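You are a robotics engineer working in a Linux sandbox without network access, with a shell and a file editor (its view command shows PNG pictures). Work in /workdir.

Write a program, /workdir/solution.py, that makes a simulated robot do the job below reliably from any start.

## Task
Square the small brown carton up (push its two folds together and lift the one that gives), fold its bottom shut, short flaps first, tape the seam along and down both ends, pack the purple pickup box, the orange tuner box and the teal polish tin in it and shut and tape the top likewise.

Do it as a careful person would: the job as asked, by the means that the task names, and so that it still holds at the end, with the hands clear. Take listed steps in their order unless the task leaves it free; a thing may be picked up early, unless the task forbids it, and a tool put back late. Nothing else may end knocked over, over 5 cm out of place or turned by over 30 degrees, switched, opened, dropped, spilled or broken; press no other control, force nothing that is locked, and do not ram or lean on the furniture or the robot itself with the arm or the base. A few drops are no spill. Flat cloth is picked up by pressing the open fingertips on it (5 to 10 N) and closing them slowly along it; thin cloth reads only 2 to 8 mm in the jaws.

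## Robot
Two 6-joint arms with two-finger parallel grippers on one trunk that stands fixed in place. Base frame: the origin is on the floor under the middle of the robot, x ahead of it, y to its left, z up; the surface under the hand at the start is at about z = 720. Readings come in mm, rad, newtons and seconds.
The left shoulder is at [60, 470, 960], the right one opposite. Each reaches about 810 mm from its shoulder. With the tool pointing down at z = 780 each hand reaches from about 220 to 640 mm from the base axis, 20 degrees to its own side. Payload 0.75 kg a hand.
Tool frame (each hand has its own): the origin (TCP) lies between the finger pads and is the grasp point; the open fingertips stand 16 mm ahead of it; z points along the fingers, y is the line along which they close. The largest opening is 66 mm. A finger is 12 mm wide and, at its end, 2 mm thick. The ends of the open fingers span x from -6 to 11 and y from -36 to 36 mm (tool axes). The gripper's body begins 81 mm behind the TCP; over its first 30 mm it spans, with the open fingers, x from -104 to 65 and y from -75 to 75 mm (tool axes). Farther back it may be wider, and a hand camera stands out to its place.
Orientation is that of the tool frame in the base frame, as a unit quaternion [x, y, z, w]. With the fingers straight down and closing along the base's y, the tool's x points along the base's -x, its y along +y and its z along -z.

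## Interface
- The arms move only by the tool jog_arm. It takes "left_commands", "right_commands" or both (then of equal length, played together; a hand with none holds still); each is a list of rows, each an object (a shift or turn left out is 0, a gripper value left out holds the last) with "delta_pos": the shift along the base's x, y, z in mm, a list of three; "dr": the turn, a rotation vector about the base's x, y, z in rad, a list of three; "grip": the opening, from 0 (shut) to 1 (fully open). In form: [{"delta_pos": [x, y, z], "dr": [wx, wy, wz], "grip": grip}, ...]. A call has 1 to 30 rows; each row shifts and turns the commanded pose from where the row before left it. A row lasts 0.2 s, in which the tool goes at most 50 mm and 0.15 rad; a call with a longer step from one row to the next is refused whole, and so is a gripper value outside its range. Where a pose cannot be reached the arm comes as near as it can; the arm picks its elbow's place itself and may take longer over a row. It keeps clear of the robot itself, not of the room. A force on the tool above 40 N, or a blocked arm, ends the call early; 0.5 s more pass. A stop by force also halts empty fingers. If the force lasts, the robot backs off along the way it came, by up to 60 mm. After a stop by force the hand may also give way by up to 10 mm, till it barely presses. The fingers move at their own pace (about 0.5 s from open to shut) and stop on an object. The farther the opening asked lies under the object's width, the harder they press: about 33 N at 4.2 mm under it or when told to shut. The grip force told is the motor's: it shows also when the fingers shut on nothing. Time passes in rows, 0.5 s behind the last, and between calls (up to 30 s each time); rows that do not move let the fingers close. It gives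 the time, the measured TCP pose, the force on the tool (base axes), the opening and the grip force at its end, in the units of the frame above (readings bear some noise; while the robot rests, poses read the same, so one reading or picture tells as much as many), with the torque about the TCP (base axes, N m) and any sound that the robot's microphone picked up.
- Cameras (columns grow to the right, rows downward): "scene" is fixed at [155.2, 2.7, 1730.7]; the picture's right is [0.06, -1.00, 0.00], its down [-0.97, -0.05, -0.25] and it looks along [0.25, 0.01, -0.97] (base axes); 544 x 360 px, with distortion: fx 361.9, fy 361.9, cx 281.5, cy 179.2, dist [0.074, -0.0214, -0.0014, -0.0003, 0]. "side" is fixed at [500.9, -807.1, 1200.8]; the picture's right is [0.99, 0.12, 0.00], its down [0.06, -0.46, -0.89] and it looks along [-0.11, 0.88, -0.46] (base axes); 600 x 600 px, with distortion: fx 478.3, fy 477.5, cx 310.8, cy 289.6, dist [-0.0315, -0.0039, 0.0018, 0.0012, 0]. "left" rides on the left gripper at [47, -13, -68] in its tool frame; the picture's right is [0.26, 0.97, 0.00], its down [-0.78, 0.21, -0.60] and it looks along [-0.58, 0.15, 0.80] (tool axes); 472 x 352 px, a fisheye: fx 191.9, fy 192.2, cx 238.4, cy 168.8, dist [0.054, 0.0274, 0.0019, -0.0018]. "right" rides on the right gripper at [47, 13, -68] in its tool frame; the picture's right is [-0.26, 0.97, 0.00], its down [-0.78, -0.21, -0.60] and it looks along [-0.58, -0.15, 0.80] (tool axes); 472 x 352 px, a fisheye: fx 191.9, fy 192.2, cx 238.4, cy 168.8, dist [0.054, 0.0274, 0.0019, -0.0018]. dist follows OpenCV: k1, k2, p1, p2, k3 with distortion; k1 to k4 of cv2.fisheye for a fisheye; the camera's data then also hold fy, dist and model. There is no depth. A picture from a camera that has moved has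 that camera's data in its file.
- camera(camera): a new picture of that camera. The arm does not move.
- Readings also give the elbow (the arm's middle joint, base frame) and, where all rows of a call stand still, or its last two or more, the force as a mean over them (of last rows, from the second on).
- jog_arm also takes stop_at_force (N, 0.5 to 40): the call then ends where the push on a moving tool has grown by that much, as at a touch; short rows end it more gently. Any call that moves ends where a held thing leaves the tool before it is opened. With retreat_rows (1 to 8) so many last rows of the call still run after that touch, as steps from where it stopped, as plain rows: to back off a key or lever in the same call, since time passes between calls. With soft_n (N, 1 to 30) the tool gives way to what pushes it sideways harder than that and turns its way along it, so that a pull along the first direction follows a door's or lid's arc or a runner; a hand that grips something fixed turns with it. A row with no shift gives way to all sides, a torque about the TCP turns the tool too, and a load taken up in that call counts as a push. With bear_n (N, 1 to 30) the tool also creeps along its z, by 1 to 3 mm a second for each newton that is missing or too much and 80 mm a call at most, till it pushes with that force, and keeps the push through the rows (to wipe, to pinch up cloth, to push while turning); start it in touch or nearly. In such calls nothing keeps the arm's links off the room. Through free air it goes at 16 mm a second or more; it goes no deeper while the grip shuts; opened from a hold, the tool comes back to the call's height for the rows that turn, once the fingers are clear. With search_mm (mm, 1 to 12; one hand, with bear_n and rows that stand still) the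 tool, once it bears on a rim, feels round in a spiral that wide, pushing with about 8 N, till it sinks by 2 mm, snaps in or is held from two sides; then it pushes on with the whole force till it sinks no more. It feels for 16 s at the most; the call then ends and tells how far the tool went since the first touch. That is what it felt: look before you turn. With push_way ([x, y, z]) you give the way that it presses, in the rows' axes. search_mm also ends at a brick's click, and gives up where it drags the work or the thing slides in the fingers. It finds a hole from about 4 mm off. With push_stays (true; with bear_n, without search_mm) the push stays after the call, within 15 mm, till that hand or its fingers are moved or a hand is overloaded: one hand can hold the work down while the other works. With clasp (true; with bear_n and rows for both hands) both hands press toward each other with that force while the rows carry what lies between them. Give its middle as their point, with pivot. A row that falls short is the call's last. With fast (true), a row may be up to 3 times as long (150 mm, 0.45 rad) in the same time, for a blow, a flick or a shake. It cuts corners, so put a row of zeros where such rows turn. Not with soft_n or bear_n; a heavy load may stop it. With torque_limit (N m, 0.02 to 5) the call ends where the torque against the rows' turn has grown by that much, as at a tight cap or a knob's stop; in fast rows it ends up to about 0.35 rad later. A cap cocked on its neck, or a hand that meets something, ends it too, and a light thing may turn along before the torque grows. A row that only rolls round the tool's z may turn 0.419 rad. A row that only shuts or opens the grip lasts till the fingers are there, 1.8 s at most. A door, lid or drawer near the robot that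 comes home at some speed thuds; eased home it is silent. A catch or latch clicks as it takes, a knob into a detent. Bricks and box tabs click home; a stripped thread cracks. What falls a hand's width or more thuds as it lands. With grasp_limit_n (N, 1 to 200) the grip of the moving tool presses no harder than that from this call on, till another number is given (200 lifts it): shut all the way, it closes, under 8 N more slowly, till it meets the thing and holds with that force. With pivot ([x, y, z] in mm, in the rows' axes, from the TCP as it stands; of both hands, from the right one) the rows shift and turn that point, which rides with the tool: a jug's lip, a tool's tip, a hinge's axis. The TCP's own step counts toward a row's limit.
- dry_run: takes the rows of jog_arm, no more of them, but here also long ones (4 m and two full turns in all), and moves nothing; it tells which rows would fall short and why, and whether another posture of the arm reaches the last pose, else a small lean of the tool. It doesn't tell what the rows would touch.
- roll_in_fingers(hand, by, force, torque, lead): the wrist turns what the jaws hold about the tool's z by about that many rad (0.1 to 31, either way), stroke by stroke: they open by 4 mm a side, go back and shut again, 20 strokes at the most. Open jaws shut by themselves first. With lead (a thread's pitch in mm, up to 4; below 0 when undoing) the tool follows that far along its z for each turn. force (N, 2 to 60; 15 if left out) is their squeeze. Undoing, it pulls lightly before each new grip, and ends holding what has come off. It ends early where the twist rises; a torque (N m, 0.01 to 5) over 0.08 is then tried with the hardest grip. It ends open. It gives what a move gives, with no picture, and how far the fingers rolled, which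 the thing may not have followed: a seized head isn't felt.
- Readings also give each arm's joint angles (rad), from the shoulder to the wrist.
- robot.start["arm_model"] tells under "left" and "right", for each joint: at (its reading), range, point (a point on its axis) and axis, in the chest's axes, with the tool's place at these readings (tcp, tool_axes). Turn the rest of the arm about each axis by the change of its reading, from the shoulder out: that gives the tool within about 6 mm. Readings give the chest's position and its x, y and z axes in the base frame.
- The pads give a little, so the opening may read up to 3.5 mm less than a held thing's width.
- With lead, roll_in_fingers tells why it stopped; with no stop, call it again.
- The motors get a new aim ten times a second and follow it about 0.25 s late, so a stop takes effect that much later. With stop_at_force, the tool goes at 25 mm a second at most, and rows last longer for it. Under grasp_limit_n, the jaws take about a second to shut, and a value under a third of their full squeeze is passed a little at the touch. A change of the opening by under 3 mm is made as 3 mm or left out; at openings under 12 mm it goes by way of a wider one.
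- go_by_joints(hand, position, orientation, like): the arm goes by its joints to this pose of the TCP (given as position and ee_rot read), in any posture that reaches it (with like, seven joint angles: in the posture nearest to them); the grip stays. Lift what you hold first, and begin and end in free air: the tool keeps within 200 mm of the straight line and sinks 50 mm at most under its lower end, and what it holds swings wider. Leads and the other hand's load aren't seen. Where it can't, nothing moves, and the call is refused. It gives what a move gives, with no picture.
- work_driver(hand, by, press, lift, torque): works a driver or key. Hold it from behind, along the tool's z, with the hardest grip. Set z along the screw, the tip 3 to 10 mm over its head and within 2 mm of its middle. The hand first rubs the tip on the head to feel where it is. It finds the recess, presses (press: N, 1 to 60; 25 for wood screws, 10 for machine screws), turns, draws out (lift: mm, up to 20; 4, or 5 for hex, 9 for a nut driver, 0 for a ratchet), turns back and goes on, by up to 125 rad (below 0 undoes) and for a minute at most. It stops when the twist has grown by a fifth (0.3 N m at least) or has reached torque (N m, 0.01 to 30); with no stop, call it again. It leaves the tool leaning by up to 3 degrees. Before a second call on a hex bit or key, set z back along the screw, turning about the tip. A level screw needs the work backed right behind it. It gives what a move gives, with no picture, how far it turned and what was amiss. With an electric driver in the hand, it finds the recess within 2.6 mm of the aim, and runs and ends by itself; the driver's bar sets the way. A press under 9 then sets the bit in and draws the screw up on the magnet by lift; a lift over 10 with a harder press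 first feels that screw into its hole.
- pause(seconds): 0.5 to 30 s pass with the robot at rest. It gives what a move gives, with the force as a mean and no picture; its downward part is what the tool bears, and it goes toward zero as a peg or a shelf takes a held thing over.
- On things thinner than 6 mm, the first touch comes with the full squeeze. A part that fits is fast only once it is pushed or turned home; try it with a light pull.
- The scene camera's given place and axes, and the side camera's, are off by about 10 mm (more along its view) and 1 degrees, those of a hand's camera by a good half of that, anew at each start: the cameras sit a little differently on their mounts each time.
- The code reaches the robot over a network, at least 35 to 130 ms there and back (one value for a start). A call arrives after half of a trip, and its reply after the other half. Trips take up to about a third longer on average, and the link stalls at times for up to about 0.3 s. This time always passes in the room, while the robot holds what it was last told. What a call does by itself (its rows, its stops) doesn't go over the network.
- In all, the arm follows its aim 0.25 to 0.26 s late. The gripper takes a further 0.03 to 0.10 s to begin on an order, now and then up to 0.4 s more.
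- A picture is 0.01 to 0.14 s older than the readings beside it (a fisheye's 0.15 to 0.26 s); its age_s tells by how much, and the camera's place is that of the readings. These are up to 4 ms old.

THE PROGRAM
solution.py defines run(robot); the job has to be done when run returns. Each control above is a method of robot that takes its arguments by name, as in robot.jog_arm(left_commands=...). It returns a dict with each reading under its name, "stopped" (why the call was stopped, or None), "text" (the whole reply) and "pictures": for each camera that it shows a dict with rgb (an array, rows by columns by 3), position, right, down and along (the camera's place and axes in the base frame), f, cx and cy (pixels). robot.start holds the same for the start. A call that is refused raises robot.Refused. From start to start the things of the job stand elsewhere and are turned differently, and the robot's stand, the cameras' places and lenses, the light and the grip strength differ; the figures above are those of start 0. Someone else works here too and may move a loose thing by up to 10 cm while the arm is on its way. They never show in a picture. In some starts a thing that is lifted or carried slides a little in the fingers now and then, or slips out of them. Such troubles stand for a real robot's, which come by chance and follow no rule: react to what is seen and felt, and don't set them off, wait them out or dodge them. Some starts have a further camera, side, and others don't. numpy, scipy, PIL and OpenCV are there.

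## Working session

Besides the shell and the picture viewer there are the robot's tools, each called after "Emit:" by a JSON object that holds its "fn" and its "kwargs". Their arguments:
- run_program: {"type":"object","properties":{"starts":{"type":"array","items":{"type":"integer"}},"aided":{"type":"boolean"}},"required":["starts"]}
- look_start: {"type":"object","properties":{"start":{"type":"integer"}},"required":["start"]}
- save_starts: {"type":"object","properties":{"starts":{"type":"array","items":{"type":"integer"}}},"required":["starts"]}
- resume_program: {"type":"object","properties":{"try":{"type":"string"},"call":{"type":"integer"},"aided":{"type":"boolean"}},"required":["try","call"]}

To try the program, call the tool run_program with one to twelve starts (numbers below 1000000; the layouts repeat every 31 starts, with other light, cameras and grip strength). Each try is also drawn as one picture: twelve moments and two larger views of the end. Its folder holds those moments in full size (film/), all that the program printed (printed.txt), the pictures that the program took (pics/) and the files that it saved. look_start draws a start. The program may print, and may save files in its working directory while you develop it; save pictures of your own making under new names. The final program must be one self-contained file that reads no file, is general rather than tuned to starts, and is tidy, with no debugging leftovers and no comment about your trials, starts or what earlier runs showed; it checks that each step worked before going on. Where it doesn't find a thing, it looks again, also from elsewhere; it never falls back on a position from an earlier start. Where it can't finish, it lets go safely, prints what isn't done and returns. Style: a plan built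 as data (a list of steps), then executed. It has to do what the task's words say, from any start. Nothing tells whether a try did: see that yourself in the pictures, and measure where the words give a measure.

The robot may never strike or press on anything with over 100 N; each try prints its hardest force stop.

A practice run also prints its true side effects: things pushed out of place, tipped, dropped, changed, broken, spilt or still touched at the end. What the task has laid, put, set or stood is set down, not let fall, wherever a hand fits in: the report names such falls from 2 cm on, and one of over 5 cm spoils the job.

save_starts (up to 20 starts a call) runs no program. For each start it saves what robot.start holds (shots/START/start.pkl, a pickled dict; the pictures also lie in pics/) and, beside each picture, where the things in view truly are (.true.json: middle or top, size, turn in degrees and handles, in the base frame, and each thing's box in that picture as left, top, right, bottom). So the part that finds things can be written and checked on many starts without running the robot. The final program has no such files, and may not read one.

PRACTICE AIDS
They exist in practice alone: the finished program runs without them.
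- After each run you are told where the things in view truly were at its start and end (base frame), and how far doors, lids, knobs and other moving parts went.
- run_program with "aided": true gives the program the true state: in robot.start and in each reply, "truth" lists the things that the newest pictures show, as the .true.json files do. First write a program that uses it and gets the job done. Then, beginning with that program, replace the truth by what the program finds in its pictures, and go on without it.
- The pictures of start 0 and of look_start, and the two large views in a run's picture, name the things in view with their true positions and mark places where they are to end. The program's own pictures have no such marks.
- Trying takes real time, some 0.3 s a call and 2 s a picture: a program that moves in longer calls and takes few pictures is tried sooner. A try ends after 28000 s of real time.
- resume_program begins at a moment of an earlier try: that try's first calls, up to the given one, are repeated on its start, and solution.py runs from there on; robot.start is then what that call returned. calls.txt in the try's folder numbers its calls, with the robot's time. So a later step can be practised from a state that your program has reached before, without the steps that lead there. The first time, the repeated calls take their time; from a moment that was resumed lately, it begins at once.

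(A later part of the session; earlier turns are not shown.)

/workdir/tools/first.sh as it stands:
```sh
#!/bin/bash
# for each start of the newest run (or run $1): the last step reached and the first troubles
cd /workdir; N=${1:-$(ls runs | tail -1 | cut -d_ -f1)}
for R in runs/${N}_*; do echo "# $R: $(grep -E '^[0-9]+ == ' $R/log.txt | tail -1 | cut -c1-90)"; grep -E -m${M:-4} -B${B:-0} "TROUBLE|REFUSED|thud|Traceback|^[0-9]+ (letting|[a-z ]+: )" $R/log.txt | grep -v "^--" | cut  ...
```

Emit:
{"fn": "run_program", "kwargs": {"starts": [35,37,44,41,40,52,39,42,45,46,47,49], "aided": true}}

```text
start 35: the program ran to its end; ended at 855 s after 442 calls; force stops 0; side effects: none; picture: runs/082_start35/film.png
truly, at the start (base frame, mm): small brown carton middle [426.0, 6.0, 722.0], turned -77.0 degrees; purple pickup box middle [571.0, 234.0, 749.0], turned -83.0 degrees; small brown carton inside top [383.0, -4.0, 793.0], turned -77.0 degrees; orange tuner box middle [476.0, 228.0, 751.0], turned -90.0 degrees; teal polish tin middle [381.0, 221.0, 754.0], turned -86.0 degrees; small brown carton back bottom flap middle [373.0, -150.0, 731.0], turned to 0.0 degrees (shut 90.0, open 0.0); small brown carton front bottom flap middle [342.0, -14.0, 722.0], turned to 0.0 degrees (shut 90.0, open 0.0); small brown carton left bottom flap middle [338.0, 21.0, 728.0], turned to 0.0 degrees (shut 90.0, open 0.0); small brown carton back wall middle [457.0, -131.0, 731.0], turned to 178.0 degrees (shut 90.0, open 0.0); small brown carton right bottom flap middle [385.0, -183.0, 724.0], turned to -0.0 degrees (shut 90.0, open 0.0); small brown carton left wall middle [418.0, 40.0, 728.0], turned to 2.0 degrees (shut 90.0, open 0.0); small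 brown carton right wall middle [465.0, -165.0, 724.0], turned to 2.0 degrees (shut 90.0, open 0.0); small brown carton back top flap middle [542.0, -111.0, 731.0], turned to 0.0 degrees (shut 90.0, open 0.0); order board middle [476.0, 228.0, 724.0], turned -86.0 degrees; small brown carton front top flap middle [510.0, 25.0, 722.0], turned to 0.0 degrees (shut 90.0, open 0.0); small brown carton left top flap middle [499.0, 58.0, 728.0], turned to 0.0 degrees (shut 90.0, open 0.0)
truly, at the end (base frame, mm): small brown carton middle [465.0, -117.0, 841.0], turned 112.0 degrees; purple pickup box middle [571.0, 234.0, 749.0], turned -83.0 degrees; small brown carton inside top [398.0, -143.0, 886.0], turned 112.0 degrees; orange tuner box middle [476.0, 228.0, 751.0], turned -90.0 degrees; teal polish tin middle [381.0, 221.0, 754.0], turned -86.0 degrees; small brown carton left bottom flap middle [425.0, -206.0, 888.0], turned to 90.0 degrees (shut 90.0, open 0.0); small brown carton left wall middle [437.0, -240.0, 841.0], turned to 87.2 degrees (shut 90.0, open 0.0)
truly, parts that move: small brown carton back bottom flap turns from 90 (shut) to 0 (open) degrees: 0 at the start, -1.1 to 90.3 on the way, 90.2 at the end; small brown carton front bottom flap turns from 90 (shut) to 0 (open) degrees: 0 at the start, 0 to 90.4 on the way, 90.3 at the end; small brown carton left bottom flap turns from 90 (shut) to 0 (open) degrees: 0 at the start, -4.7 to 124.2 on the way, 90 at the end; small brown carton back wall turns from 90 (shut) to 0 (open) degrees: 178 at the start, 45 to 178 on the way, 92.8 at the end; small brown carton right bottom flap turns from 90 (shut) to 0 (open) degrees: -0 at the start, -4.9 to 121.8 on the way, 90 at the end; small brown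 carton left wall turns from 90 (shut) to 0 (open) degrees: 2 at the start, 2 to 135 on the way, 87.2 at the end; small brown carton right wall turns from 90 (shut) to 0 (open) degrees: 2 at the start, 2 to 135 on the way, 87.2 at the end; small brown carton back top flap turns from 90 (shut) to 0 (open) degrees: 0 at the start, -1.8 to 2.8 on the way, 0 at the end

start 37: the program ran to its end; ended at 729 s after 377 calls; force stops 0; side effects: none; picture: runs/082_start37/film.png
truly, at the start (base frame, mm): small brown carton middle [307.0, -4.0, 722.0], turned -53.0 degrees; purple pickup box middle [401.0, 432.0, 749.0], turned 6.0 degrees; small brown carton inside top [271.0, -31.0, 793.0], turned -53.0 degrees; orange tuner box middle [406.0, 337.0, 751.0], turned -1.0 degrees; teal polish tin middle [411.0, 242.0, 754.0], turned 3.0 degrees; small brown carton left wall middle [285.0, 24.0, 728.0], turned to 2.0 degrees (shut 90.0, open 0.0); small brown carton left top flap middle [351.0, 74.0, 728.0], turned to 0.0 degrees (shut 90.0, open 0.0); small brown carton front top flap middle [375.0, 48.0, 722.0], turned to 0.0 degrees (shut 90.0, open 0.0); order board middle [406.0, 337.0, 724.0], turned 3.0 degrees; small brown carton back wall middle [391.0, -115.0, 731.0], turned to 178.0 degrees (shut 90.0, open 0.0); small brown carton back top flap middle [460.0, -63.0, 731.0], turned to 0.0 degrees (shut 90.0, open 0.0); small brown carton left bottom flap middle [220.0, -26.0, 728.0], turned to 0.0 degrees (shut 90.0, open 0.0); small brown carton front bottom flap middle [238.0, -56.0, 722.0], turned to 0.0 degrees (shut 90.0, open 0.0); small brown carton right wall middle [412.0, -143.0, 724.0], turned to 2.0 degrees (shut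 90.0, open 0.0); small brown carton right top flap middle [478.0, -93.0, 724.0], turned to -0.0 degrees (shut 90.0, open 0.0); small brown carton back bottom flap middle [322.0, -168.0, 731.0], turned to 0.0 degrees (shut 90.0, open 0.0)
truly, at the end (base frame, mm): small brown carton middle [434.0, -100.0, 841.0], turned 131.0 degrees; purple pickup box middle [401.0, 432.0, 749.0], turned 6.0 degrees; small brown carton inside top [380.0, -148.0, 886.0], turned 131.0 degrees; orange tuner box middle [406.0, 337.0, 751.0], turned -1.0 degrees; teal polish tin middle [411.0, 242.0, 754.0], turned 3.0 degrees; red tape gun middle [414.0, -317.0, 769.0], turned -30.0 degrees; order board middle [406.0, 337.0, 724.0], turned 3.0 degrees; small brown carton left bottom flap middle [426.0, -198.0, 888.0], turned to 90.0 degrees (shut 90.0, open 0.0)
truly, parts that move: small brown carton left wall turns from 90 (shut) to 0 (open) degrees: 2 at the start, 2 to 135 on the way, 87.2 at the end; small brown carton left top flap turns from 90 (shut) to 0 (open) degrees: 0 at the start, 0 to 0.4 on the way, 0.3 at the end; small brown carton front top flap turns from 90 (shut) to 0 (open) degrees: 0 at the start, -0.7 to 3.8 on the way, 1.7 at the end; small brown carton back wall turns from 90 (shut) to 0 (open) degrees: 178 at the start, 45 to 178 on the way, 92.8 at the end; small brown carton back top flap turns from 90 (shut) to 0 (open) degrees: 0 at the start, -4.1 to 1.1 on the way, -0.8 at the end; small brown carton left bottom flap turns from 90 (shut) to 0 (open) degrees: 0 at the start, -4.4 to 124.2 on the way, 90 at the end; small brown carton front bottom flap turns from 90 (shut) to 0 (open) degrees: 0 at the start, 0 to 90.3 on the way, 90.3 at the end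; small brown carton right wall turns from 90 (shut) to 0 (open) degrees: 2 at the start, 2 to 135 on the way, 87.2 at the end

start 44: the program ran to its end; ended at 1732 s after 957 calls; force stops 0; side effects: purple pickup box was let fall 2 cm into its place; picture: runs/082_start44/film.png
truly, at the start (base frame, mm): purple pickup box middle [378.0, 175.0, 749.0], turned 77.0 degrees; small brown carton inside top [395.0, -149.0, 793.0], turned -103.0 degrees; orange tuner box middle [470.0, 148.0, 751.0], turned 70.0 degrees; teal polish tin middle [561.0, 122.0, 754.0], turned 74.0 degrees; small brown carton left bottom flap middle [366.0, -107.0, 728.0], turned to 0.0 degrees (shut 90.0, open 0.0); small brown carton front bottom flap middle [354.0, -140.0, 722.0], turned to 0.0 degrees (shut 90.0, open 0.0); small brown carton left wall middle [446.0, -125.0, 728.0], turned to 2.0 degrees (shut 90.0, open 0.0); small brown carton back bottom flap middle [324.0, -277.0, 731.0], turned to 0.0 degrees (shut 90.0, open 0.0); order board middle [470.0, 148.0, 724.0], turned 74.0 degrees; small brown carton back wall middle [408.0, -296.0, 731.0], turned to 178.0 degrees (shut 90.0, open 0.0); small brown carton right bottom flap middle [320.0, -312.0, 724.0], turned to -0.0 degrees (shut 90.0, open 0.0); small brown carton left top flap middle [527.0, -143.0, 728.0], turned to 0.0 degrees (shut 90.0, open 0.0); small brown carton front top flap middle [523.0, -178.0, 722.0], turned to 0.0 degrees (shut 90.0, open 0.0); small brown carton right wall middle [400.0, -330.0, 724.0], turned to 2.0 degrees (shut 90.0, open 0.0); small brown carton back top flap middle [492.0, -314.0, 731.0], turned to 0.0 degrees (shut 90.0, open 0.0); small brown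 carton right top flap middle [481.0, -348.0, 724.0], turned to -0.0 degrees (shut 90.0, open 0.0)
truly, at the end (base frame, mm): small brown carton middle [331.0, -192.0, 772.0], turned 127.0 degrees; red tape gun middle [397.0, -524.0, 749.0], turned 10.0 degrees
truly, parts that move: small brown carton left bottom flap turns from 90 (shut) to 0 (open) degrees: 0 at the start, -3.7 to 124.9 on the way, 89.7 at the end; small brown carton front bottom flap turns from 90 (shut) to 0 (open) degrees: 0 at the start, -0.4 to 90.3 on the way, 90 at the end; small brown carton left wall turns from 90 (shut) to 0 (open) degrees: 2 at the start, 2 to 135 on the way, 87.3 at the end; small brown carton back bottom flap turns from 90 (shut) to 0 (open) degrees: 0 at the start, -1.9 to 90.3 on the way, 90 at the end; small brown carton back wall turns from 90 (shut) to 0 (open) degrees: 178 at the start, 45 to 178 on the way, 92.7 at the end; small brown carton right bottom flap turns from 90 (shut) to 0 (open) degrees: -0 at the start, -4.9 to 121.2 on the way, 89.7 at the end; small brown carton left top flap turns from 90 (shut) to 0 (open) degrees: 0 at the start, 0 to 125 on the way, 90 at the end; small brown carton front top flap turns from 90 (shut) to 0 (open) degrees: 0 at the start, -0.8 to 90.3 on the way, 90.2 at the end

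start 41: the program ran to its end; ended at 725 s after 402 calls; force stops 0; side effects: tape gun was pushed out of place; picture: runs/082_start41/film.png
truly, at the start (base frame, mm): small brown carton middle [395.0, -124.0, 722.0], turned -119.0 degrees; purple pickup box middle [549.0, 118.0, 749.0], turned -113.0 degrees; small brown carton inside top [356.0, -102.0, 793.0], turned -119.0 degrees; orange tuner box middle [464.0, 160.0, 751.0], turned -120.0 degrees; teal polish tin middle [379.0, 202.0, 754.0], turned -116.0 degrees; order board middle [464.0, 160.0, 724.0], turned -116.0 degrees; small brown carton back bottom flap middle [252.0, -204.0, 731.0], turned to 0.0 degrees (shut 90.0, open 0.0); small brown carton back wall middle [328.0, -246.0, 731.0], turned to 178.0 degrees (shut 90.0, open 0.0); small brown carton front bottom flap middle [320.0, -82.0, 722.0], turned to 0.0 degrees (shut 90.0, open 0.0); small brown carton left bottom flap middle [340.0, -53.0, 728.0], turned to 0.0 degrees (shut 90.0, open 0.0); small brown carton left wall middle [412.0, -93.0, 728.0], turned to 2.0 degrees (shut 90.0, open 0.0); small brown carton right bottom flap middle [238.0, -237.0, 724.0], turned to -0.0 degrees (shut 90.0, open 0.0); small brown carton right wall middle [310.0, -277.0, 724.0], turned to 2.0 degrees (shut 90.0, open 0.0); small brown carton back top flap middle [403.0, -288.0, 731.0], turned to 0.0 degrees (shut 90.0, open 0.0); small brown carton front top flap middle [471.0, -166.0, 722.0], turned to 0.0 degrees (shut 90.0, open 0.0); small brown carton left top flap middle [484.0, -133.0, 728.0], turned to 0.0 degrees (shut 90.0, open 0.0)
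truly, at the end (base frame, mm): small brown carton middle [450.0, -109.0, 841.0], turned 130.0 degrees; purple pickup box middle [549.0, 118.0, 749.0], turned -113.0 degrees; small brown carton inside top [395.0, -155.0, 886.0], turned 130.0 degrees; orange tuner box middle [464.0, 160.0, 751.0], turned -120.0 degrees; teal polish tin middle [379.0, 202.0, 754.0], turned -116.0 degrees; red tape gun middle [433.0, -524.0, 749.0], turned -30.0 degrees; small brown carton back bottom flap middle [357.0, -179.0, 915.0], turned to 50.5 degrees (shut 90.0, open 0.0); small brown carton left bottom flap middle [440.0, -206.0, 889.0], turned to 88.6 degrees (shut 90.0, open 0.0); small brown carton back wall middle [336.0, -197.0, 841.0], turned to 92.8 degrees (shut 90.0, open 0.0); small brown carton left wall middle [462.0, -234.0, 841.0], turned to 87.2 degrees (shut 90.0, open 0.0)
truly, parts that move: small brown carton back bottom flap turns from 90 (shut) to 0 (open) degrees: 0 at the start, -1.2 to 90.3 on the way, 50.5 at the end; small brown carton back wall turns from 90 (shut) to 0 (open) degrees: 178 at the start, 45 to 178 on the way, 92.8 at the end; small brown carton front bottom flap turns from 90 (shut) to 0 (open) degrees: 0 at the start, 0 to 90.3 on the way, 50.5 at the end; small brown carton left bottom flap turns from 90 (shut) to 0 (open) degrees: 0 at the start, -4.4 to 124.5 on the way, 88.6 at the end; small brown carton left wall turns from 90 (shut) to 0 (open) degrees: 2 at the start, 2 to 135 on the way, 87.2 at the end; small brown carton right bottom flap turns from 90 (shut) to 0 (open) degrees: -0 at the start, -5 to 122.4 on the way, 88.6 at the end; small brown carton right wall turns from 90 (shut) to 0 (open) degrees: 2 at the start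, 2 to 135 on the way, 87.2 at the end; small brown carton back top flap turns from 90 (shut) to 0 (open) degrees: 0 at the start, -1.7 to 3.1 on the way, 0.3 at the end

start 40: the program ran to its end; ended at 2017 s after 1090 calls; force stops 0; side effects: none; picture: runs/082_start40/film.png
truly, at the start (base frame, mm): small brown carton middle [366.0, -120.0, 722.0], turned -85.0 degrees; purple pickup box middle [492.0, 91.0, 749.0], turned -171.0 degrees; small brown carton inside top [321.0, -124.0, 793.0], turned -85.0 degrees; orange tuner box middle [482.0, 185.0, 751.0], turned -178.0 degrees; teal polish tin middle [473.0, 280.0, 754.0], turned -174.0 degrees; small brown carton back wall middle [377.0, -260.0, 731.0], turned to 178.0 degrees (shut 90.0, open 0.0); small brown carton back bottom flap middle [291.0, -267.0, 731.0], turned to 0.0 degrees (shut 90.0, open 0.0); small brown carton back top flap middle [463.0, -253.0, 731.0], turned to 0.0 degrees (shut 90.0, open 0.0); small brown carton left wall middle [363.0, -85.0, 728.0], turned to 2.0 degrees (shut 90.0, open 0.0); small brown carton front bottom flap middle [280.0, -127.0, 722.0], turned to 0.0 degrees (shut 90.0, open 0.0); small brown carton front top flap middle [452.0, -113.0, 722.0], turned to 0.0 degrees (shut 90.0, open 0.0); small brown carton left bottom flap middle [281.0, -92.0, 728.0], turned to 0.0 degrees (shut 90.0, open 0.0); small brown carton left top flap middle [445.0, -78.0, 728.0], turned to 0.0 degrees (shut 90.0, open 0.0); order board middle [482.0, 185.0, 724.0], turned -174.0 degrees; red tape gun middle [359.0, -492.0, 749.0], turned -5.0 degrees; carton leaflet middle [693.0, -260.0, 853.0], turned -103.0 degrees
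truly, at the end (base frame, mm): small brown carton middle [339.0, -189.0, 772.0], turned 130.0 degrees; small brown carton inside top [395.0, -143.0, 728.0], turned 130.0 degrees; red tape gun middle [367.0, -467.0, 749.0], turned 14.0 degrees
truly, parts that move: small brown carton back wall turns from 90 (shut) to 0 (open) degrees: 178 at the start, 45 to 178 on the way, 92.7 at the end; small brown carton back bottom flap turns from 90 (shut) to 0 (open) degrees: 0 at the start, -0.6 to 90.3 on the way, 90 at the end; small brown carton back top flap turns from 90 (shut) to 0 (open) degrees: 0 at the start, -2 to 90.3 on the way, 90.3 at the end; small brown carton left wall turns from 90 (shut) to 0 (open) degrees: 2 at the start, 2 to 135 on the way, 87.3 at the end; small brown carton front bottom flap turns from 90 (shut) to 0 (open) degrees: 0 at the start, 0 to 90.4 on the way, 90 at the end; small brown carton front top flap turns from 90 (shut) to 0 (open) degrees: 0 at the start, -2.4 to 90.3 on the way, 90.2 at the end; small brown carton left bottom flap turns from 90 (shut) to 0 (open) degrees: 0 at the start, -4.7 to 123.9 on the way, 89.7 at the end; small brown carton left top flap turns from 90 (shut) to 0 (open) degrees: 0 at the start, 0 to 124.5 on the way, 90 at the end

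start 52: the program ran to its end; ended at 1786 s after 981 calls; force stops 0; side effects: none; picture: runs/082_start52/film.png
truly, at the start (base frame, mm): small brown carton middle [484.0, -162.0, 722.0], turned -87.0 degrees; purple pickup box middle [401.0, 253.0, 749.0], turned 5.0 degrees; small brown carton inside top [440.0, -164.0, 793.0], turned -87.0 degrees; orange tuner box middle [404.0, 158.0, 751.0], turned -2.0 degrees; teal polish tin middle [406.0, 63.0, 754.0], turned 2.0 degrees; small brown carton left bottom flap middle [400.0, -131.0, 728.0], turned to 0.0 degrees (shut 90.0, open 0.0); small brown carton front bottom flap middle [398.0, -166.0, 722.0], turned to 0.0 degrees (shut 90.0, open 0.0); small brown carton left wall middle [482.0, -126.0, 728.0], turned to 2.0 degrees (shut 90.0, open 0.0); small brown carton back bottom flap middle [405.0, -306.0, 731.0], turned to 0.0 degrees (shut 90.0, open 0.0); order board middle [404.0, 158.0, 724.0], turned 2.0 degrees; small brown carton back wall middle [491.0, -301.0, 731.0], turned to 178.0 degrees (shut 90.0, open 0.0); small brown carton right bottom flap middle [411.0, -341.0, 724.0], turned to -0.0 degrees (shut 90.0, open 0.0); small brown carton left top flap middle [565.0, -122.0, 728.0], turned to 0.0 degrees (shut 90.0, open 0.0); small brown carton front top flap middle [570.0, -157.0, 722.0], turned to 0.0 degrees (shut 90.0, open 0.0); small brown carton right wall middle [493.0, -337.0, 724.0], turned to 2.0 degrees (shut 90.0, open 0.0); small brown carton back top flap middle [578.0, -297.0, 731.0], turned to 0.0 degrees (shut 90.0, open 0.0)
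truly, at the end (base frame, mm): small brown carton middle [337.0, -200.0, 772.0], turned 128.0 degrees; red tape gun middle [511.0, -514.0, 749.0], turned -23.0 degrees
truly, parts that move: small brown carton left bottom flap turns from 90 (shut) to 0 (open) degrees: 0 at the start, -3.9 to 124.3 on the way, 89.7 at the end; small brown carton front bottom flap turns from 90 (shut) to 0 (open) degrees: 0 at the start, 0 to 90.3 on the way, 90 at the end; small brown carton left wall turns from 90 (shut) to 0 (open) degrees: 2 at the start, 2 to 135 on the way, 87.3 at the end; small brown carton back bottom flap turns from 90 (shut) to 0 (open) degrees: 0 at the start, -1.8 to 90.3 on the way, 90 at the end; small brown carton back wall turns from 90 (shut) to 0 (open) degrees: 178 at the start, 45 to 178 on the way, 92.7 at the end; small brown carton right bottom flap turns from 90 (shut) to 0 (open) degrees: -0 at the start, -5 to 121.9 on the way, 89.7 at the end; small brown carton left top flap turns from 90 (shut) to 0 (open) degrees: 0 at the start, 0 to 124.6 on the way, 90 at the end; small brown carton front top flap turns from 90 (shut) to 0 (open) degrees: 0 at the start, -1.9 to 90.3 on the way, 90.2 at the end

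start 39: the program ran to its end; ended at 1800 s after 939 calls; force stops 0; side effects: purple pickup box was let fall 2 cm into its place; picture: runs/082_start39/film.png
truly, at the start (base frame, mm): small brown carton middle [357.0, -88.0, 722.0], turned -96.0 degrees; purple pickup box middle [477.0, 131.0, 749.0], turned -122.0 degrees; small brown carton inside top [313.0, -84.0, 793.0], turned -96.0 degrees; orange tuner box middle [399.0, 186.0, 751.0], turned -129.0 degrees; teal polish tin middle [322.0, 241.0, 754.0], turned -125.0 degrees; small brown carton back wall middle [342.0, -227.0, 731.0], turned to 178.0 degrees (shut 90.0, open 0.0); small brown carton front top flap middle [443.0, -98.0, 722.0], turned to 0.0 degrees (shut 90.0, open 0.0); small brown carton left wall middle [361.0, -53.0, 728.0], turned to 2.0 degrees (shut 90.0, open 0.0); small brown carton back top flap middle [428.0, -237.0, 731.0], turned to 0.0 degrees (shut 90.0, open 0.0); small brown carton left top flap middle [443.0, -62.0, 728.0], turned to 0.0 degrees (shut 90.0, open 0.0); small brown carton right wall middle [338.0, -263.0, 724.0], turned to 2.0 degrees (shut 90.0, open 0.0); small brown carton right top flap middle [420.0, -271.0, 724.0], turned to -0.0 degrees (shut 90.0, open 0.0); small brown carton front bottom flap middle [271.0, -79.0, 722.0], turned to 0.0 degrees (shut 90.0, open 0.0); small brown carton left bottom flap middle [279.0, -45.0, 728.0], turned to 0.0 degrees (shut 90.0, open 0.0); small brown carton back bottom flap middle [256.0, -218.0, 731.0], turned to 0.0 degrees (shut 90.0, open 0.0); order board middle [399.0, 186.0, 724.0], turned -125.0 degrees
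truly, at the end (base frame, mm): small brown carton middle [331.0, -199.0, 772.0], turned 127.0 degrees; red tape gun middle [383.0, -509.0, 749.0], turned 4.0 degrees
truly, parts that move: small brown carton back wall turns from 90 (shut) to 0 (open) degrees: 178 at the start, 45 to 178 on the way, 92.7 at the end; small brown carton front top flap turns from 90 (shut) to 0 (open) degrees: 0 at the start, -2.7 to 90.3 on the way, 90.2 at the end; small brown carton left wall turns from 90 (shut) to 0 (open) degrees: 2 at the start, 2 to 135 on the way, 87.3 at the end; small brown carton back top flap turns from 90 (shut) to 0 (open) degrees: 0 at the start, -1.1 to 90.3 on the way, 90.3 at the end; small brown carton left top flap turns from 90 (shut) to 0 (open) degrees: 0 at the start, 0 to 124.7 on the way, 90 at the end; small brown carton right wall turns from 90 (shut) to 0 (open) degrees: 2 at the start, 2 to 135 on the way, 87.3 at the end; small brown carton right top flap turns from 90 (shut) to 0 (open) degrees: -0 at the start, -0.1 to 113.2 on the way, 90 at the end; small brown carton front bottom flap turns from 90 (shut) to 0 (open) degrees: 0 at the start, 0 to 90.3 on the way, 90 at the end

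start 42: the program ran to its end; ended at 993 s after 498 calls; force stops 0; side effects: none; picture: runs/082_start42/film.png
truly, at the start (base frame, mm): small brown carton middle [376.0, -41.0, 722.0], turned -98.0 degrees; purple pickup box middle [335.0, 240.0, 749.0], turned 86.0 degrees; small brown carton inside top [332.0, -35.0, 793.0], turned -98.0 degrees; orange tuner box middle [430.0, 228.0, 751.0], turned 79.0 degrees; teal polish tin middle [524.0, 216.0, 754.0], turned 83.0 degrees; order board middle [430.0, 228.0, 724.0], turned 83.0 degrees; small brown carton left wall middle [381.0, -6.0, 728.0], turned to 2.0 degrees (shut 90.0, open 0.0); small brown carton left bottom flap middle [299.0, 5.0, 728.0], turned to 0.0 degrees (shut 90.0, open 0.0); small brown carton front bottom flap middle [290.0, -30.0, 722.0], turned to 0.0 degrees (shut 90.0, open 0.0); small brown carton back wall middle [357.0, -180.0, 731.0], turned to 178.0 degrees (shut 90.0, open 0.0); small brown carton left top flap middle [462.0, -18.0, 728.0], turned to 0.0 degrees (shut 90.0, open 0.0); small brown carton back bottom flap middle [271.0, -168.0, 731.0], turned to 0.0 degrees (shut 90.0, open 0.0); small brown carton front top flap middle [461.0, -53.0, 722.0], turned to 0.0 degrees (shut 90.0, open 0.0); small brown carton back top flap middle [443.0, -192.0, 731.0], turned to 0.0 degrees (shut 90.0, open 0.0); small brown carton right wall middle [352.0, -215.0, 724.0], turned to 2.0 degrees (shut 90.0, open 0.0); small brown carton right bottom flap middle [271.0, -204.0, 724.0], turned to -0.0 degrees (shut 90.0, open 0.0)
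truly, at the end (base frame, mm): small brown carton middle [436.0, -105.0, 841.0], turned 130.0 degrees; purple pickup box middle [335.0, 240.0, 749.0], turned 86.0 degrees; small brown carton inside top [382.0, -152.0, 886.0], turned 130.0 degrees; orange tuner box middle [430.0, 228.0, 751.0], turned 79.0 degrees; teal polish tin middle [524.0, 216.0, 754.0], turned 83.0 degrees; red tape gun middle [389.0, -444.0, 749.0], turned 21.0 degrees; small brown carton left bottom flap middle [427.0, -203.0, 888.0], turned to 89.7 degrees (shut 90.0, open 0.0); small brown carton back bottom flap middle [350.0, -170.0, 892.0], turned to 90.0 degrees (shut 90.0, open 0.0); small brown carton back wall middle [323.0, -193.0, 841.0], turned to 92.8 degrees (shut 90.0, open 0.0); small brown carton left wall middle [448.0, -231.0, 841.0], turned to 87.2 degrees (shut 90.0, open 0.0)
truly, parts that move: small brown carton left wall turns from 90 (shut) to 0 (open) degrees: 2 at the start, 2 to 135 on the way, 87.2 at the end; small brown carton left bottom flap turns from 90 (shut) to 0 (open) degrees: 0 at the start, -4.5 to 124.6 on the way, 89.7 at the end; small brown carton front bottom flap turns from 90 (shut) to 0 (open) degrees: 0 at the start, 0 to 90.3 on the way, 90 at the end; small brown carton back wall turns from 90 (shut) to 0 (open) degrees: 178 at the start, 45 to 178 on the way, 92.8 at the end; small brown carton left top flap turns from 90 (shut) to 0 (open) degrees: 0 at the start, 0 to 0 on the way, 0 at the end; small brown carton back bottom flap turns from 90 (shut) to 0 (open) degrees: 0 at the start, -1 to 90.3 on the way, 90 at the end; small brown carton front top flap turns from 90 (shut) to 0 (open) degrees: 0 at the start, -2.2 to 4.2 on the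 way, 1.2 at the end; small brown carton back top flap turns from 90 (shut) to 0 (open) degrees: 0 at the start, -1.3 to 6.8 on the way, -0.3 at the end

start 45: the program ran to its end; ended at 1233 s after 729 calls; force stops 1, the hardest at 49 N; side effects: order polish was dropped, not set down; teal polish tin was let fall 10 cm into its place; picture: runs/082_start45/film.png
truly, at the start (base frame, mm): small brown carton middle [405.0, -157.0, 722.0], turned -95.0 degrees; purple pickup box middle [416.0, 273.0, 749.0], turned 17.0 degrees; small brown carton inside top [360.0, -153.0, 793.0], turned -95.0 degrees; orange tuner box middle [440.0, 181.0, 751.0], turned 10.0 degrees; teal polish tin middle [463.0, 89.0, 754.0], turned 14.0 degrees; order board middle [440.0, 181.0, 724.0], turned 14.0 degrees; small brown carton left wall middle [408.0, -122.0, 728.0], turned to 2.0 degrees (shut 90.0, open 0.0); small brown carton left bottom flap middle [326.0, -114.0, 728.0], turned to 0.0 degrees (shut 90.0, open 0.0); small brown carton front bottom flap middle [319.0, -149.0, 722.0], turned to 0.0 degrees (shut 90.0, open 0.0); small brown carton left top flap middle [490.0, -129.0, 728.0], turned to 0.0 degrees (shut 90.0, open 0.0); small brown carton front top flap middle [491.0, -164.0, 722.0], turned to 0.0 degrees (shut 90.0, open 0.0); small brown carton back wall middle [393.0, -296.0, 731.0], turned to 178.0 degrees (shut 90.0, open 0.0); small brown carton back bottom flap middle [307.0, -288.0, 731.0], turned to 0.0 degrees (shut 90.0, open 0.0); small brown carton back top flap middle [479.0, -304.0, 731.0], turned to 0.0 degrees (shut 90.0, open 0.0); small brown carton right wall middle [390.0, -331.0, 724.0], turned to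 2.0 degrees (shut 90.0, open 0.0); small brown carton right bottom flap middle [307.0, -324.0, 724.0], turned to -0.0 degrees (shut 90.0, open 0.0)
truly, at the end (base frame, mm): small brown carton middle [352.0, -241.0, 772.0], turned 126.0 degrees; purple pickup box middle [461.0, -239.0, 747.0], turned 36.0 degrees; small brown carton inside top [410.0, -199.0, 728.0], turned 126.0 degrees; orange tuner box middle [376.0, -133.0, 750.0], turned 34.0 degrees; teal polish tin middle [288.0, 48.0, 745.0], turned 20.0 degrees; red tape gun middle [416.0, -517.0, 749.0], turned 16.0 degrees; small brown carton front top flap middle [352.0, -241.0, 859.0], turned to 0.7 degrees (shut 90.0, open 0.0); small brown carton left top flap middle [470.0, -283.0, 855.0], turned to 0.0 degrees (shut 90.0, open 0.0)
truly, parts that move: small brown carton left wall turns from 90 (shut) to 0 (open) degrees: 2 at the start, 2 to 135 on the way, 87.3 at the end; small brown carton left bottom flap turns from 90 (shut) to 0 (open) degrees: 0 at the start, -3.7 to 124.4 on the way, 89.8 at the end; small brown carton front bottom flap turns from 90 (shut) to 0 (open) degrees: 0 at the start, 0 to 90.4 on the way, 90.1 at the end; small brown carton left top flap turns from 90 (shut) to 0 (open) degrees: 0 at the start, 0 to 0.1 on the way, 0 at the end; small brown carton front top flap turns from 90 (shut) to 0 (open) degrees: 0 at the start, -1.9 to 3.2 on the way, 0.7 at the end; small brown carton back wall turns from 90 (shut) to 0 (open) degrees: 178 at the start, 45 to 178 on the way, 92.7 at the end; small brown carton back bottom flap turns from 90 (shut) to 0 (open) degrees: 0 at the start, -0.7 to 90.3 on the way, 90 at the end; small brown carton back top flap turns from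 90 (shut) to 0 (open) degrees: 0 at the start, -1.1 to 4.3 on the way, -0.5 at the end

start 46: the program ran to its end; ended at 604 s after 336 calls; force stops 0; side effects: none; picture: runs/082_start46/film.png
truly, at the start (base frame, mm): small brown carton middle [313.0, -117.0, 722.0], turned -87.0 degrees; purple pickup box middle [484.0, 107.0, 749.0], turned -167.0 degrees; small brown carton inside top [268.0, -119.0, 793.0], turned -87.0 degrees; orange tuner box middle [468.0, 201.0, 751.0], turned -174.0 degrees; teal polish tin middle [452.0, 295.0, 754.0], turned -170.0 degrees; small brown carton front top flap middle [399.0, -112.0, 722.0], turned to 0.0 degrees (shut 90.0, open 0.0); small brown carton left top flap middle [393.0, -77.0, 728.0], turned to 0.0 degrees (shut 90.0, open 0.0); small brown carton back top flap middle [407.0, -251.0, 731.0], turned to 0.0 degrees (shut 90.0, open 0.0); small brown carton left wall middle [310.0, -82.0, 728.0], turned to 2.0 degrees (shut 90.0, open 0.0); small brown carton back wall middle [321.0, -256.0, 731.0], turned to 178.0 degrees (shut 90.0, open 0.0); small brown carton right wall middle [323.0, -292.0, 724.0], turned to 2.0 degrees (shut 90.0, open 0.0); small brown carton left bottom flap middle [228.0, -87.0, 728.0], turned to 0.0 degrees (shut 90.0, open 0.0); small brown carton front bottom flap middle [226.0, -122.0, 722.0], turned to 0.0 degrees (shut 90.0, open 0.0); small brown carton back bottom flap middle [235.0, -261.0, 731.0], turned to 0.0 degrees (shut 90.0, open 0.0); small brown carton right bottom flap middle [241.0, -296.0, 724.0], turned to -0.0 degrees (shut 90.0, open 0.0); order board middle [468.0, 201.0, 724.0], turned -170.0 degrees
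truly, at the end (base frame, mm): small brown carton middle [442.0, -98.0, 841.0], turned 133.0 degrees; purple pickup box middle [484.0, 107.0, 749.0], turned -167.0 degrees; small brown carton inside top [389.0, -146.0, 886.0], turned 133.0 degrees; orange tuner box middle [468.0, 201.0, 751.0], turned -174.0 degrees; teal polish tin middle [452.0, 295.0, 754.0], turned -170.0 degrees; red tape gun middle [388.0, -484.0, 749.0], turned 22.0 degrees; small brown carton back bottom flap middle [352.0, -172.0, 915.0], turned to 50.7 degrees (shut 90.0, open 0.0); small brown carton left bottom flap middle [436.0, -195.0, 889.0], turned to 88.6 degrees (shut 90.0, open 0.0); small brown carton back wall middle [332.0, -190.0, 841.0], turned to 92.8 degrees (shut 90.0, open 0.0); small brown carton left wall middle [459.0, -222.0, 841.0], turned to 87.2 degrees (shut 90.0, open 0.0)
truly, parts that move: small brown carton front top flap turns from 90 (shut) to 0 (open) degrees: 0 at the start, -1.1 to 4.5 on the way, 0.2 at the end; small brown carton left top flap turns from 90 (shut) to 0 (open) degrees: 0 at the start, 0 to 0 on the way, 0 at the end; small brown carton back top flap turns from 90 (shut) to 0 (open) degrees: 0 at the start, -3.9 to 2.7 on the way, -0.3 at the end; small brown carton left wall turns from 90 (shut) to 0 (open) degrees: 2 at the start, 2 to 135 on the way, 87.2 at the end; small brown carton back wall turns from 90 (shut) to 0 (open) degrees: 178 at the start, 45 to 178 on the way, 92.8 at the end; small brown carton right wall turns from 90 (shut) to 0 (open) degrees: 2 at the start, 2 to 135 on the way, 87.2 at the end; small brown carton left bottom flap turns from 90 (shut) to 0 (open) degrees: 0 at the start, -2.6 to 124.6 on the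 way, 88.6 at the end; small brown carton front bottom flap turns from 90 (shut) to 0 (open) degrees: 0 at the start, 0 to 90.3 on the way, 50.7 at the end

start 47: the program ran to its end; ended at 209 s after 99 calls; force stops 0; side effects: none; picture: runs/082_start47/film.png
truly, at the start (base frame, mm): small brown carton middle [460.0, -22.0, 722.0], turned -107.0 degrees; purple pickup box middle [445.0, 209.0, 749.0], turned 95.0 degrees; small brown carton inside top [417.0, -9.0, 793.0], turned -107.0 degrees; orange tuner box middle [540.0, 212.0, 751.0], turned 88.0 degrees; teal polish tin middle [635.0, 216.0, 754.0], turned 92.0 degrees; small brown carton back wall middle [419.0, -156.0, 731.0], turned to 178.0 degrees (shut 90.0, open 0.0); small brown carton back bottom flap middle [336.0, -130.0, 731.0], turned to 0.0 degrees (shut 90.0, open 0.0); small brown carton right bottom flap middle [330.0, -165.0, 724.0], turned to -0.0 degrees (shut 90.0, open 0.0); small brown carton back top flap middle [501.0, -181.0, 731.0], turned to 0.0 degrees (shut 90.0, open 0.0); small brown carton front bottom flap middle [377.0, 3.0, 722.0], turned to 0.0 degrees (shut 90.0, open 0.0); small brown carton left wall middle [470.0, 12.0, 728.0], turned to 2.0 degrees (shut 90.0, open 0.0); small brown carton left bottom flap middle [391.0, 36.0, 728.0], turned to 0.0 degrees (shut 90.0, open 0.0); small brown carton front top flap middle [542.0, -47.0, 722.0], turned to 0.0 degrees (shut 90.0, open 0.0); order board middle [540.0, 212.0, 724.0], turned 92.0 degrees; small brown carton left top flap middle [549.0, -13.0, 728.0], turned to 0.0 degrees (shut 90.0, open 0.0); red tape gun middle [394.0, -403.0, 749.0], turned 11.0 degrees
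truly, at the end (base frame, mm): small brown carton middle [460.0, -22.0, 722.0], turned -107.0 degrees; purple pickup box middle [445.0, 209.0, 749.0], turned 95.0 degrees; small brown carton inside top [417.0, -9.0, 793.0], turned -107.0 degrees; orange tuner box middle [540.0, 212.0, 751.0], turned 88.0 degrees; teal polish tin middle [635.0, 216.0, 754.0], turned 92.0 degrees; red tape gun middle [394.0, -403.0, 749.0], turned 11.0 degrees
truly, parts that move: small brown carton back wall turns from 90 (shut) to 0 (open) degrees: 178 at the start, 178 to 178 on the way, 178 at the end; small brown carton back bottom flap turns from 90 (shut) to 0 (open) degrees: 0 at the start, 0 to 0 on the way, 0 at the end; small brown carton right bottom flap turns from 90 (shut) to 0 (open) degrees: -0 at the start, -0 to -0 on the way, -0 at the end; small brown carton back top flap turns from 90 (shut) to 0 (open) degrees: 0 at the start, 0 to 0 on the way, 0 at the end; small brown carton front bottom flap turns from 90 (shut) to 0 (open) degrees: 0 at the start, 0 to 0 on the way, 0 at the end; small brown carton left wall turns from 90 (shut) to 0 (open) degrees: 2 at the start, 2 to 2 on the way, 2 at the end; small brown carton left bottom flap turns from 90 (shut) to 0 (open) degrees: 0 at the start, 0 to 0 on the way, 0 at the end; small brown carton front top flap turns from 90 (shut) to 0 (open) degrees: 0 at the start, 0 to 0 on the way, 0 at the end

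start 49: the program ran to its end; ended at 1926 s after 1053 calls; force stops 0; side effects: none; picture: runs/082_start49/film.png
truly, at the start (base frame, mm): small brown carton middle [448.0, -109.0, 722.0], turned -104.0 degrees; purple pickup box middle [551.0, 174.0, 749.0], turned -96.0 degrees; small brown carton inside top [405.0, -98.0, 793.0], turned -104.0 degrees; orange tuner box middle [457.0, 190.0, 751.0], turned -103.0 degrees; teal polish tin middle [363.0, 205.0, 754.0], turned -99.0 degrees; small brown carton left bottom flap middle [377.0, -55.0, 728.0], turned to 0.0 degrees (shut 90.0, open 0.0); small brown carton front bottom flap middle [364.0, -88.0, 722.0], turned to 0.0 degrees (shut 90.0, open 0.0); small brown carton back bottom flap middle [330.0, -223.0, 731.0], turned to 0.0 degrees (shut 90.0, open 0.0); small brown carton left wall middle [457.0, -75.0, 728.0], turned to 2.0 degrees (shut 90.0, open 0.0); small brown carton back wall middle [413.0, -245.0, 731.0], turned to 178.0 degrees (shut 90.0, open 0.0); small brown carton left top flap middle [536.0, -95.0, 728.0], turned to 0.0 degrees (shut 90.0, open 0.0); small brown carton front top flap middle [532.0, -130.0, 722.0], turned to 0.0 degrees (shut 90.0, open 0.0); order board middle [457.0, 190.0, 724.0], turned -99.0 degrees; small brown carton back top flap middle [497.0, -266.0, 731.0], turned to 0.0 degrees (shut 90.0, open 0.0)
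truly, at the end (base frame, mm): small brown carton middle [337.0, -156.0, 772.0], turned 131.0 degrees; small brown carton inside top [391.0, -108.0, 728.0], turned 131.0 degrees
truly, parts that move: small brown carton left bottom flap turns from 90 (shut) to 0 (open) degrees: 0 at the start, -3.6 to 124.6 on the way, 89.7 at the end; small brown carton front bottom flap turns from 90 (shut) to 0 (open) degrees: 0 at the start, -0.1 to 90.4 on the way, 90 at the end; small brown carton back bottom flap turns from 90 (shut) to 0 (open) degrees: 0 at the start, -1.1 to 90.3 on the way, 90 at the end; small brown carton left wall turns from 90 (shut) to 0 (open) degrees: 2 at the start, 2 to 135 on the way, 87.4 at the end; small brown carton back wall turns from 90 (shut) to 0 (open) degrees: 178 at the start, 45 to 178 on the way, 92.6 at the end; small brown carton left top flap turns from 90 (shut) to 0 (open) degrees: 0 at the start, 0 to 124.8 on the way, 89.9 at the end; small brown carton front top flap turns from 90 (shut) to 0 (open) degrees: 0 at the start, -1 to 90.3 on the way, 90.3 at the end; small brown carton back top flap turns from 90 (shut) to 0 (open) degrees: 0 at the start, -2.7 to 90.4 on the way, 90.3 at the end
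```

```bash
cd /workdir && tools/first.sh
```

```text
# runs/082_start35: 394 == 7 turn the carton over t765
410 turn the carton over: the right hand has no room for its next move
410 TROUBLE [('turn_over', 2145), ('reach', 1267)] 
420 turn the carton over: the right hand has no room for its next move
420 TROUBLE [('turn_over', 2145), ('reach', 1267)] 
# runs/082_start37: 266 == 5 tape the bottom t524
344 tape the bottom: the roller does not come to rest on the flaps
344 TROUBLE [('tape', 2093), ('tape_first_half', 2041), ('land_on_top', 2017)] 
355 letting go: a pose was out of reach
357 letting go: a pose was out of reach
# runs/082_start39: 939 == end t1800 cpu117 [(574, 'purple pickup box'), (630, 'orange tuner box'), (703, 'pur
313 tape the bottom: the roller does not come to rest on the flaps
313 TROUBLE [('tape', 2093), ('tape_first_half', 2041), ('land_on_top', 2017)] 
# runs/082_start40: 1090 == end t2017 cpu141 [(568, 'purple pickup box'), (698, 'purple pickup box'), (698, 'o
106 square the carton up: the carton has not opened
106 TROUBLE [('square_up', 1549)] 
146 square the carton up: the carton has not opened
146 TROUBLE [('square_up', 1549)] 
# runs/082_start41: 323 == 5 tape the bottom t608
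123 square the carton up: the right fingers have slipped over the fold
123 TROUBLE [('square_up', 1542)] 
348 tape the bottom: the gun has moved
348 TROUBLE [('tape', 2092), ('take_gun', 1906), ('check', 1311)] 
# runs/082_start42: 226 == 5 tape the bottom t461
294 tape the bottom: the roller does not come to rest on the flaps
294 TROUBLE [('tape', 2093), ('tape_first_half', 2041), ('land_on_top', 2017)] 
381 tape the bottom: the roller does not come to rest on the flaps
381 TROUBLE [('tape', 2093), ('tape_first_half', 2041), ('land_on_top', 2017)] 
# runs/082_start44: 957 == end t1732 cpu127 [(590, 'purple pickup box'), (719, 'purple pickup box'), (719, 'or
328 tape the bottom: the roller does not come to rest on the flaps
328 TROUBLE [('tape', 2093), ('tape_first_half', 2041), ('land_on_top', 2017)] 
# runs/082_start45: 587 == 10 pack the tin t1030
359 tape the bottom: a pose was out of reach
359 TROUBLE [('tape', 2094), ('tape_second_half', 2058), ('park', 1261), ('swing', 430)] 
486 pack the purple box: stopped in row 5 (right hand): the held thing left the tool; the commanded pose is now the measured one
486 TROUBLE [('pack', 2311), ('move', 359), ('send', 354)] 
# runs/082_start46: 258 == 5 tape the bottom t495
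283 tape the bottom: the gun has moved
283 TROUBLE [('tape', 2092), ('take_gun', 1906), ('check', 1311)] 
303 tape the bottom: the gun has moved
303 TROUBLE [('tape', 2092), ('take_gun', 1906), ('check', 1311)] 
# runs/082_start47: 54 == 1 square the carton up t115
58 square the carton up: the gun has moved
58 TROUBLE [('square_up', 1516), ('lay_out', 1489), ('slide_gun', 1947), ('check', 1311)] 
72 square the carton up: the gun has moved
72 TROUBLE [('square_up', 1516), ('lay_out', 1489), ('slide_gun', 1947), ('check', 1311)] 
# runs/082_start49: 838 == 13 tape the top t1521
336 tape the bottom: the tape does not take hold
336 TROUBLE [('tape', 2094), ('tape_second_half', 2053), ('roll_on', 2006)] 
583 pack the purple box: stopped in row 5 (right hand): the held thing left the tool; the commanded pose is now the measured one
583 TROUBLE [('pack', 2311), ('move', 359), ('send', 354)] 
# runs/082_start52: 981 == end t1785 cpu128 [(496, 'purple pickup box'), (625, 'purple pickup box'), (625, 'or
845 tape the top: the tape does not hold the seam and both ends
845 TROUBLE [('tape', 2099)] [(496, 'purple pickup box'), (625, 'purple pickup box'), (625, 'orange tuner box'), (625, 'teal polish tin')]
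```

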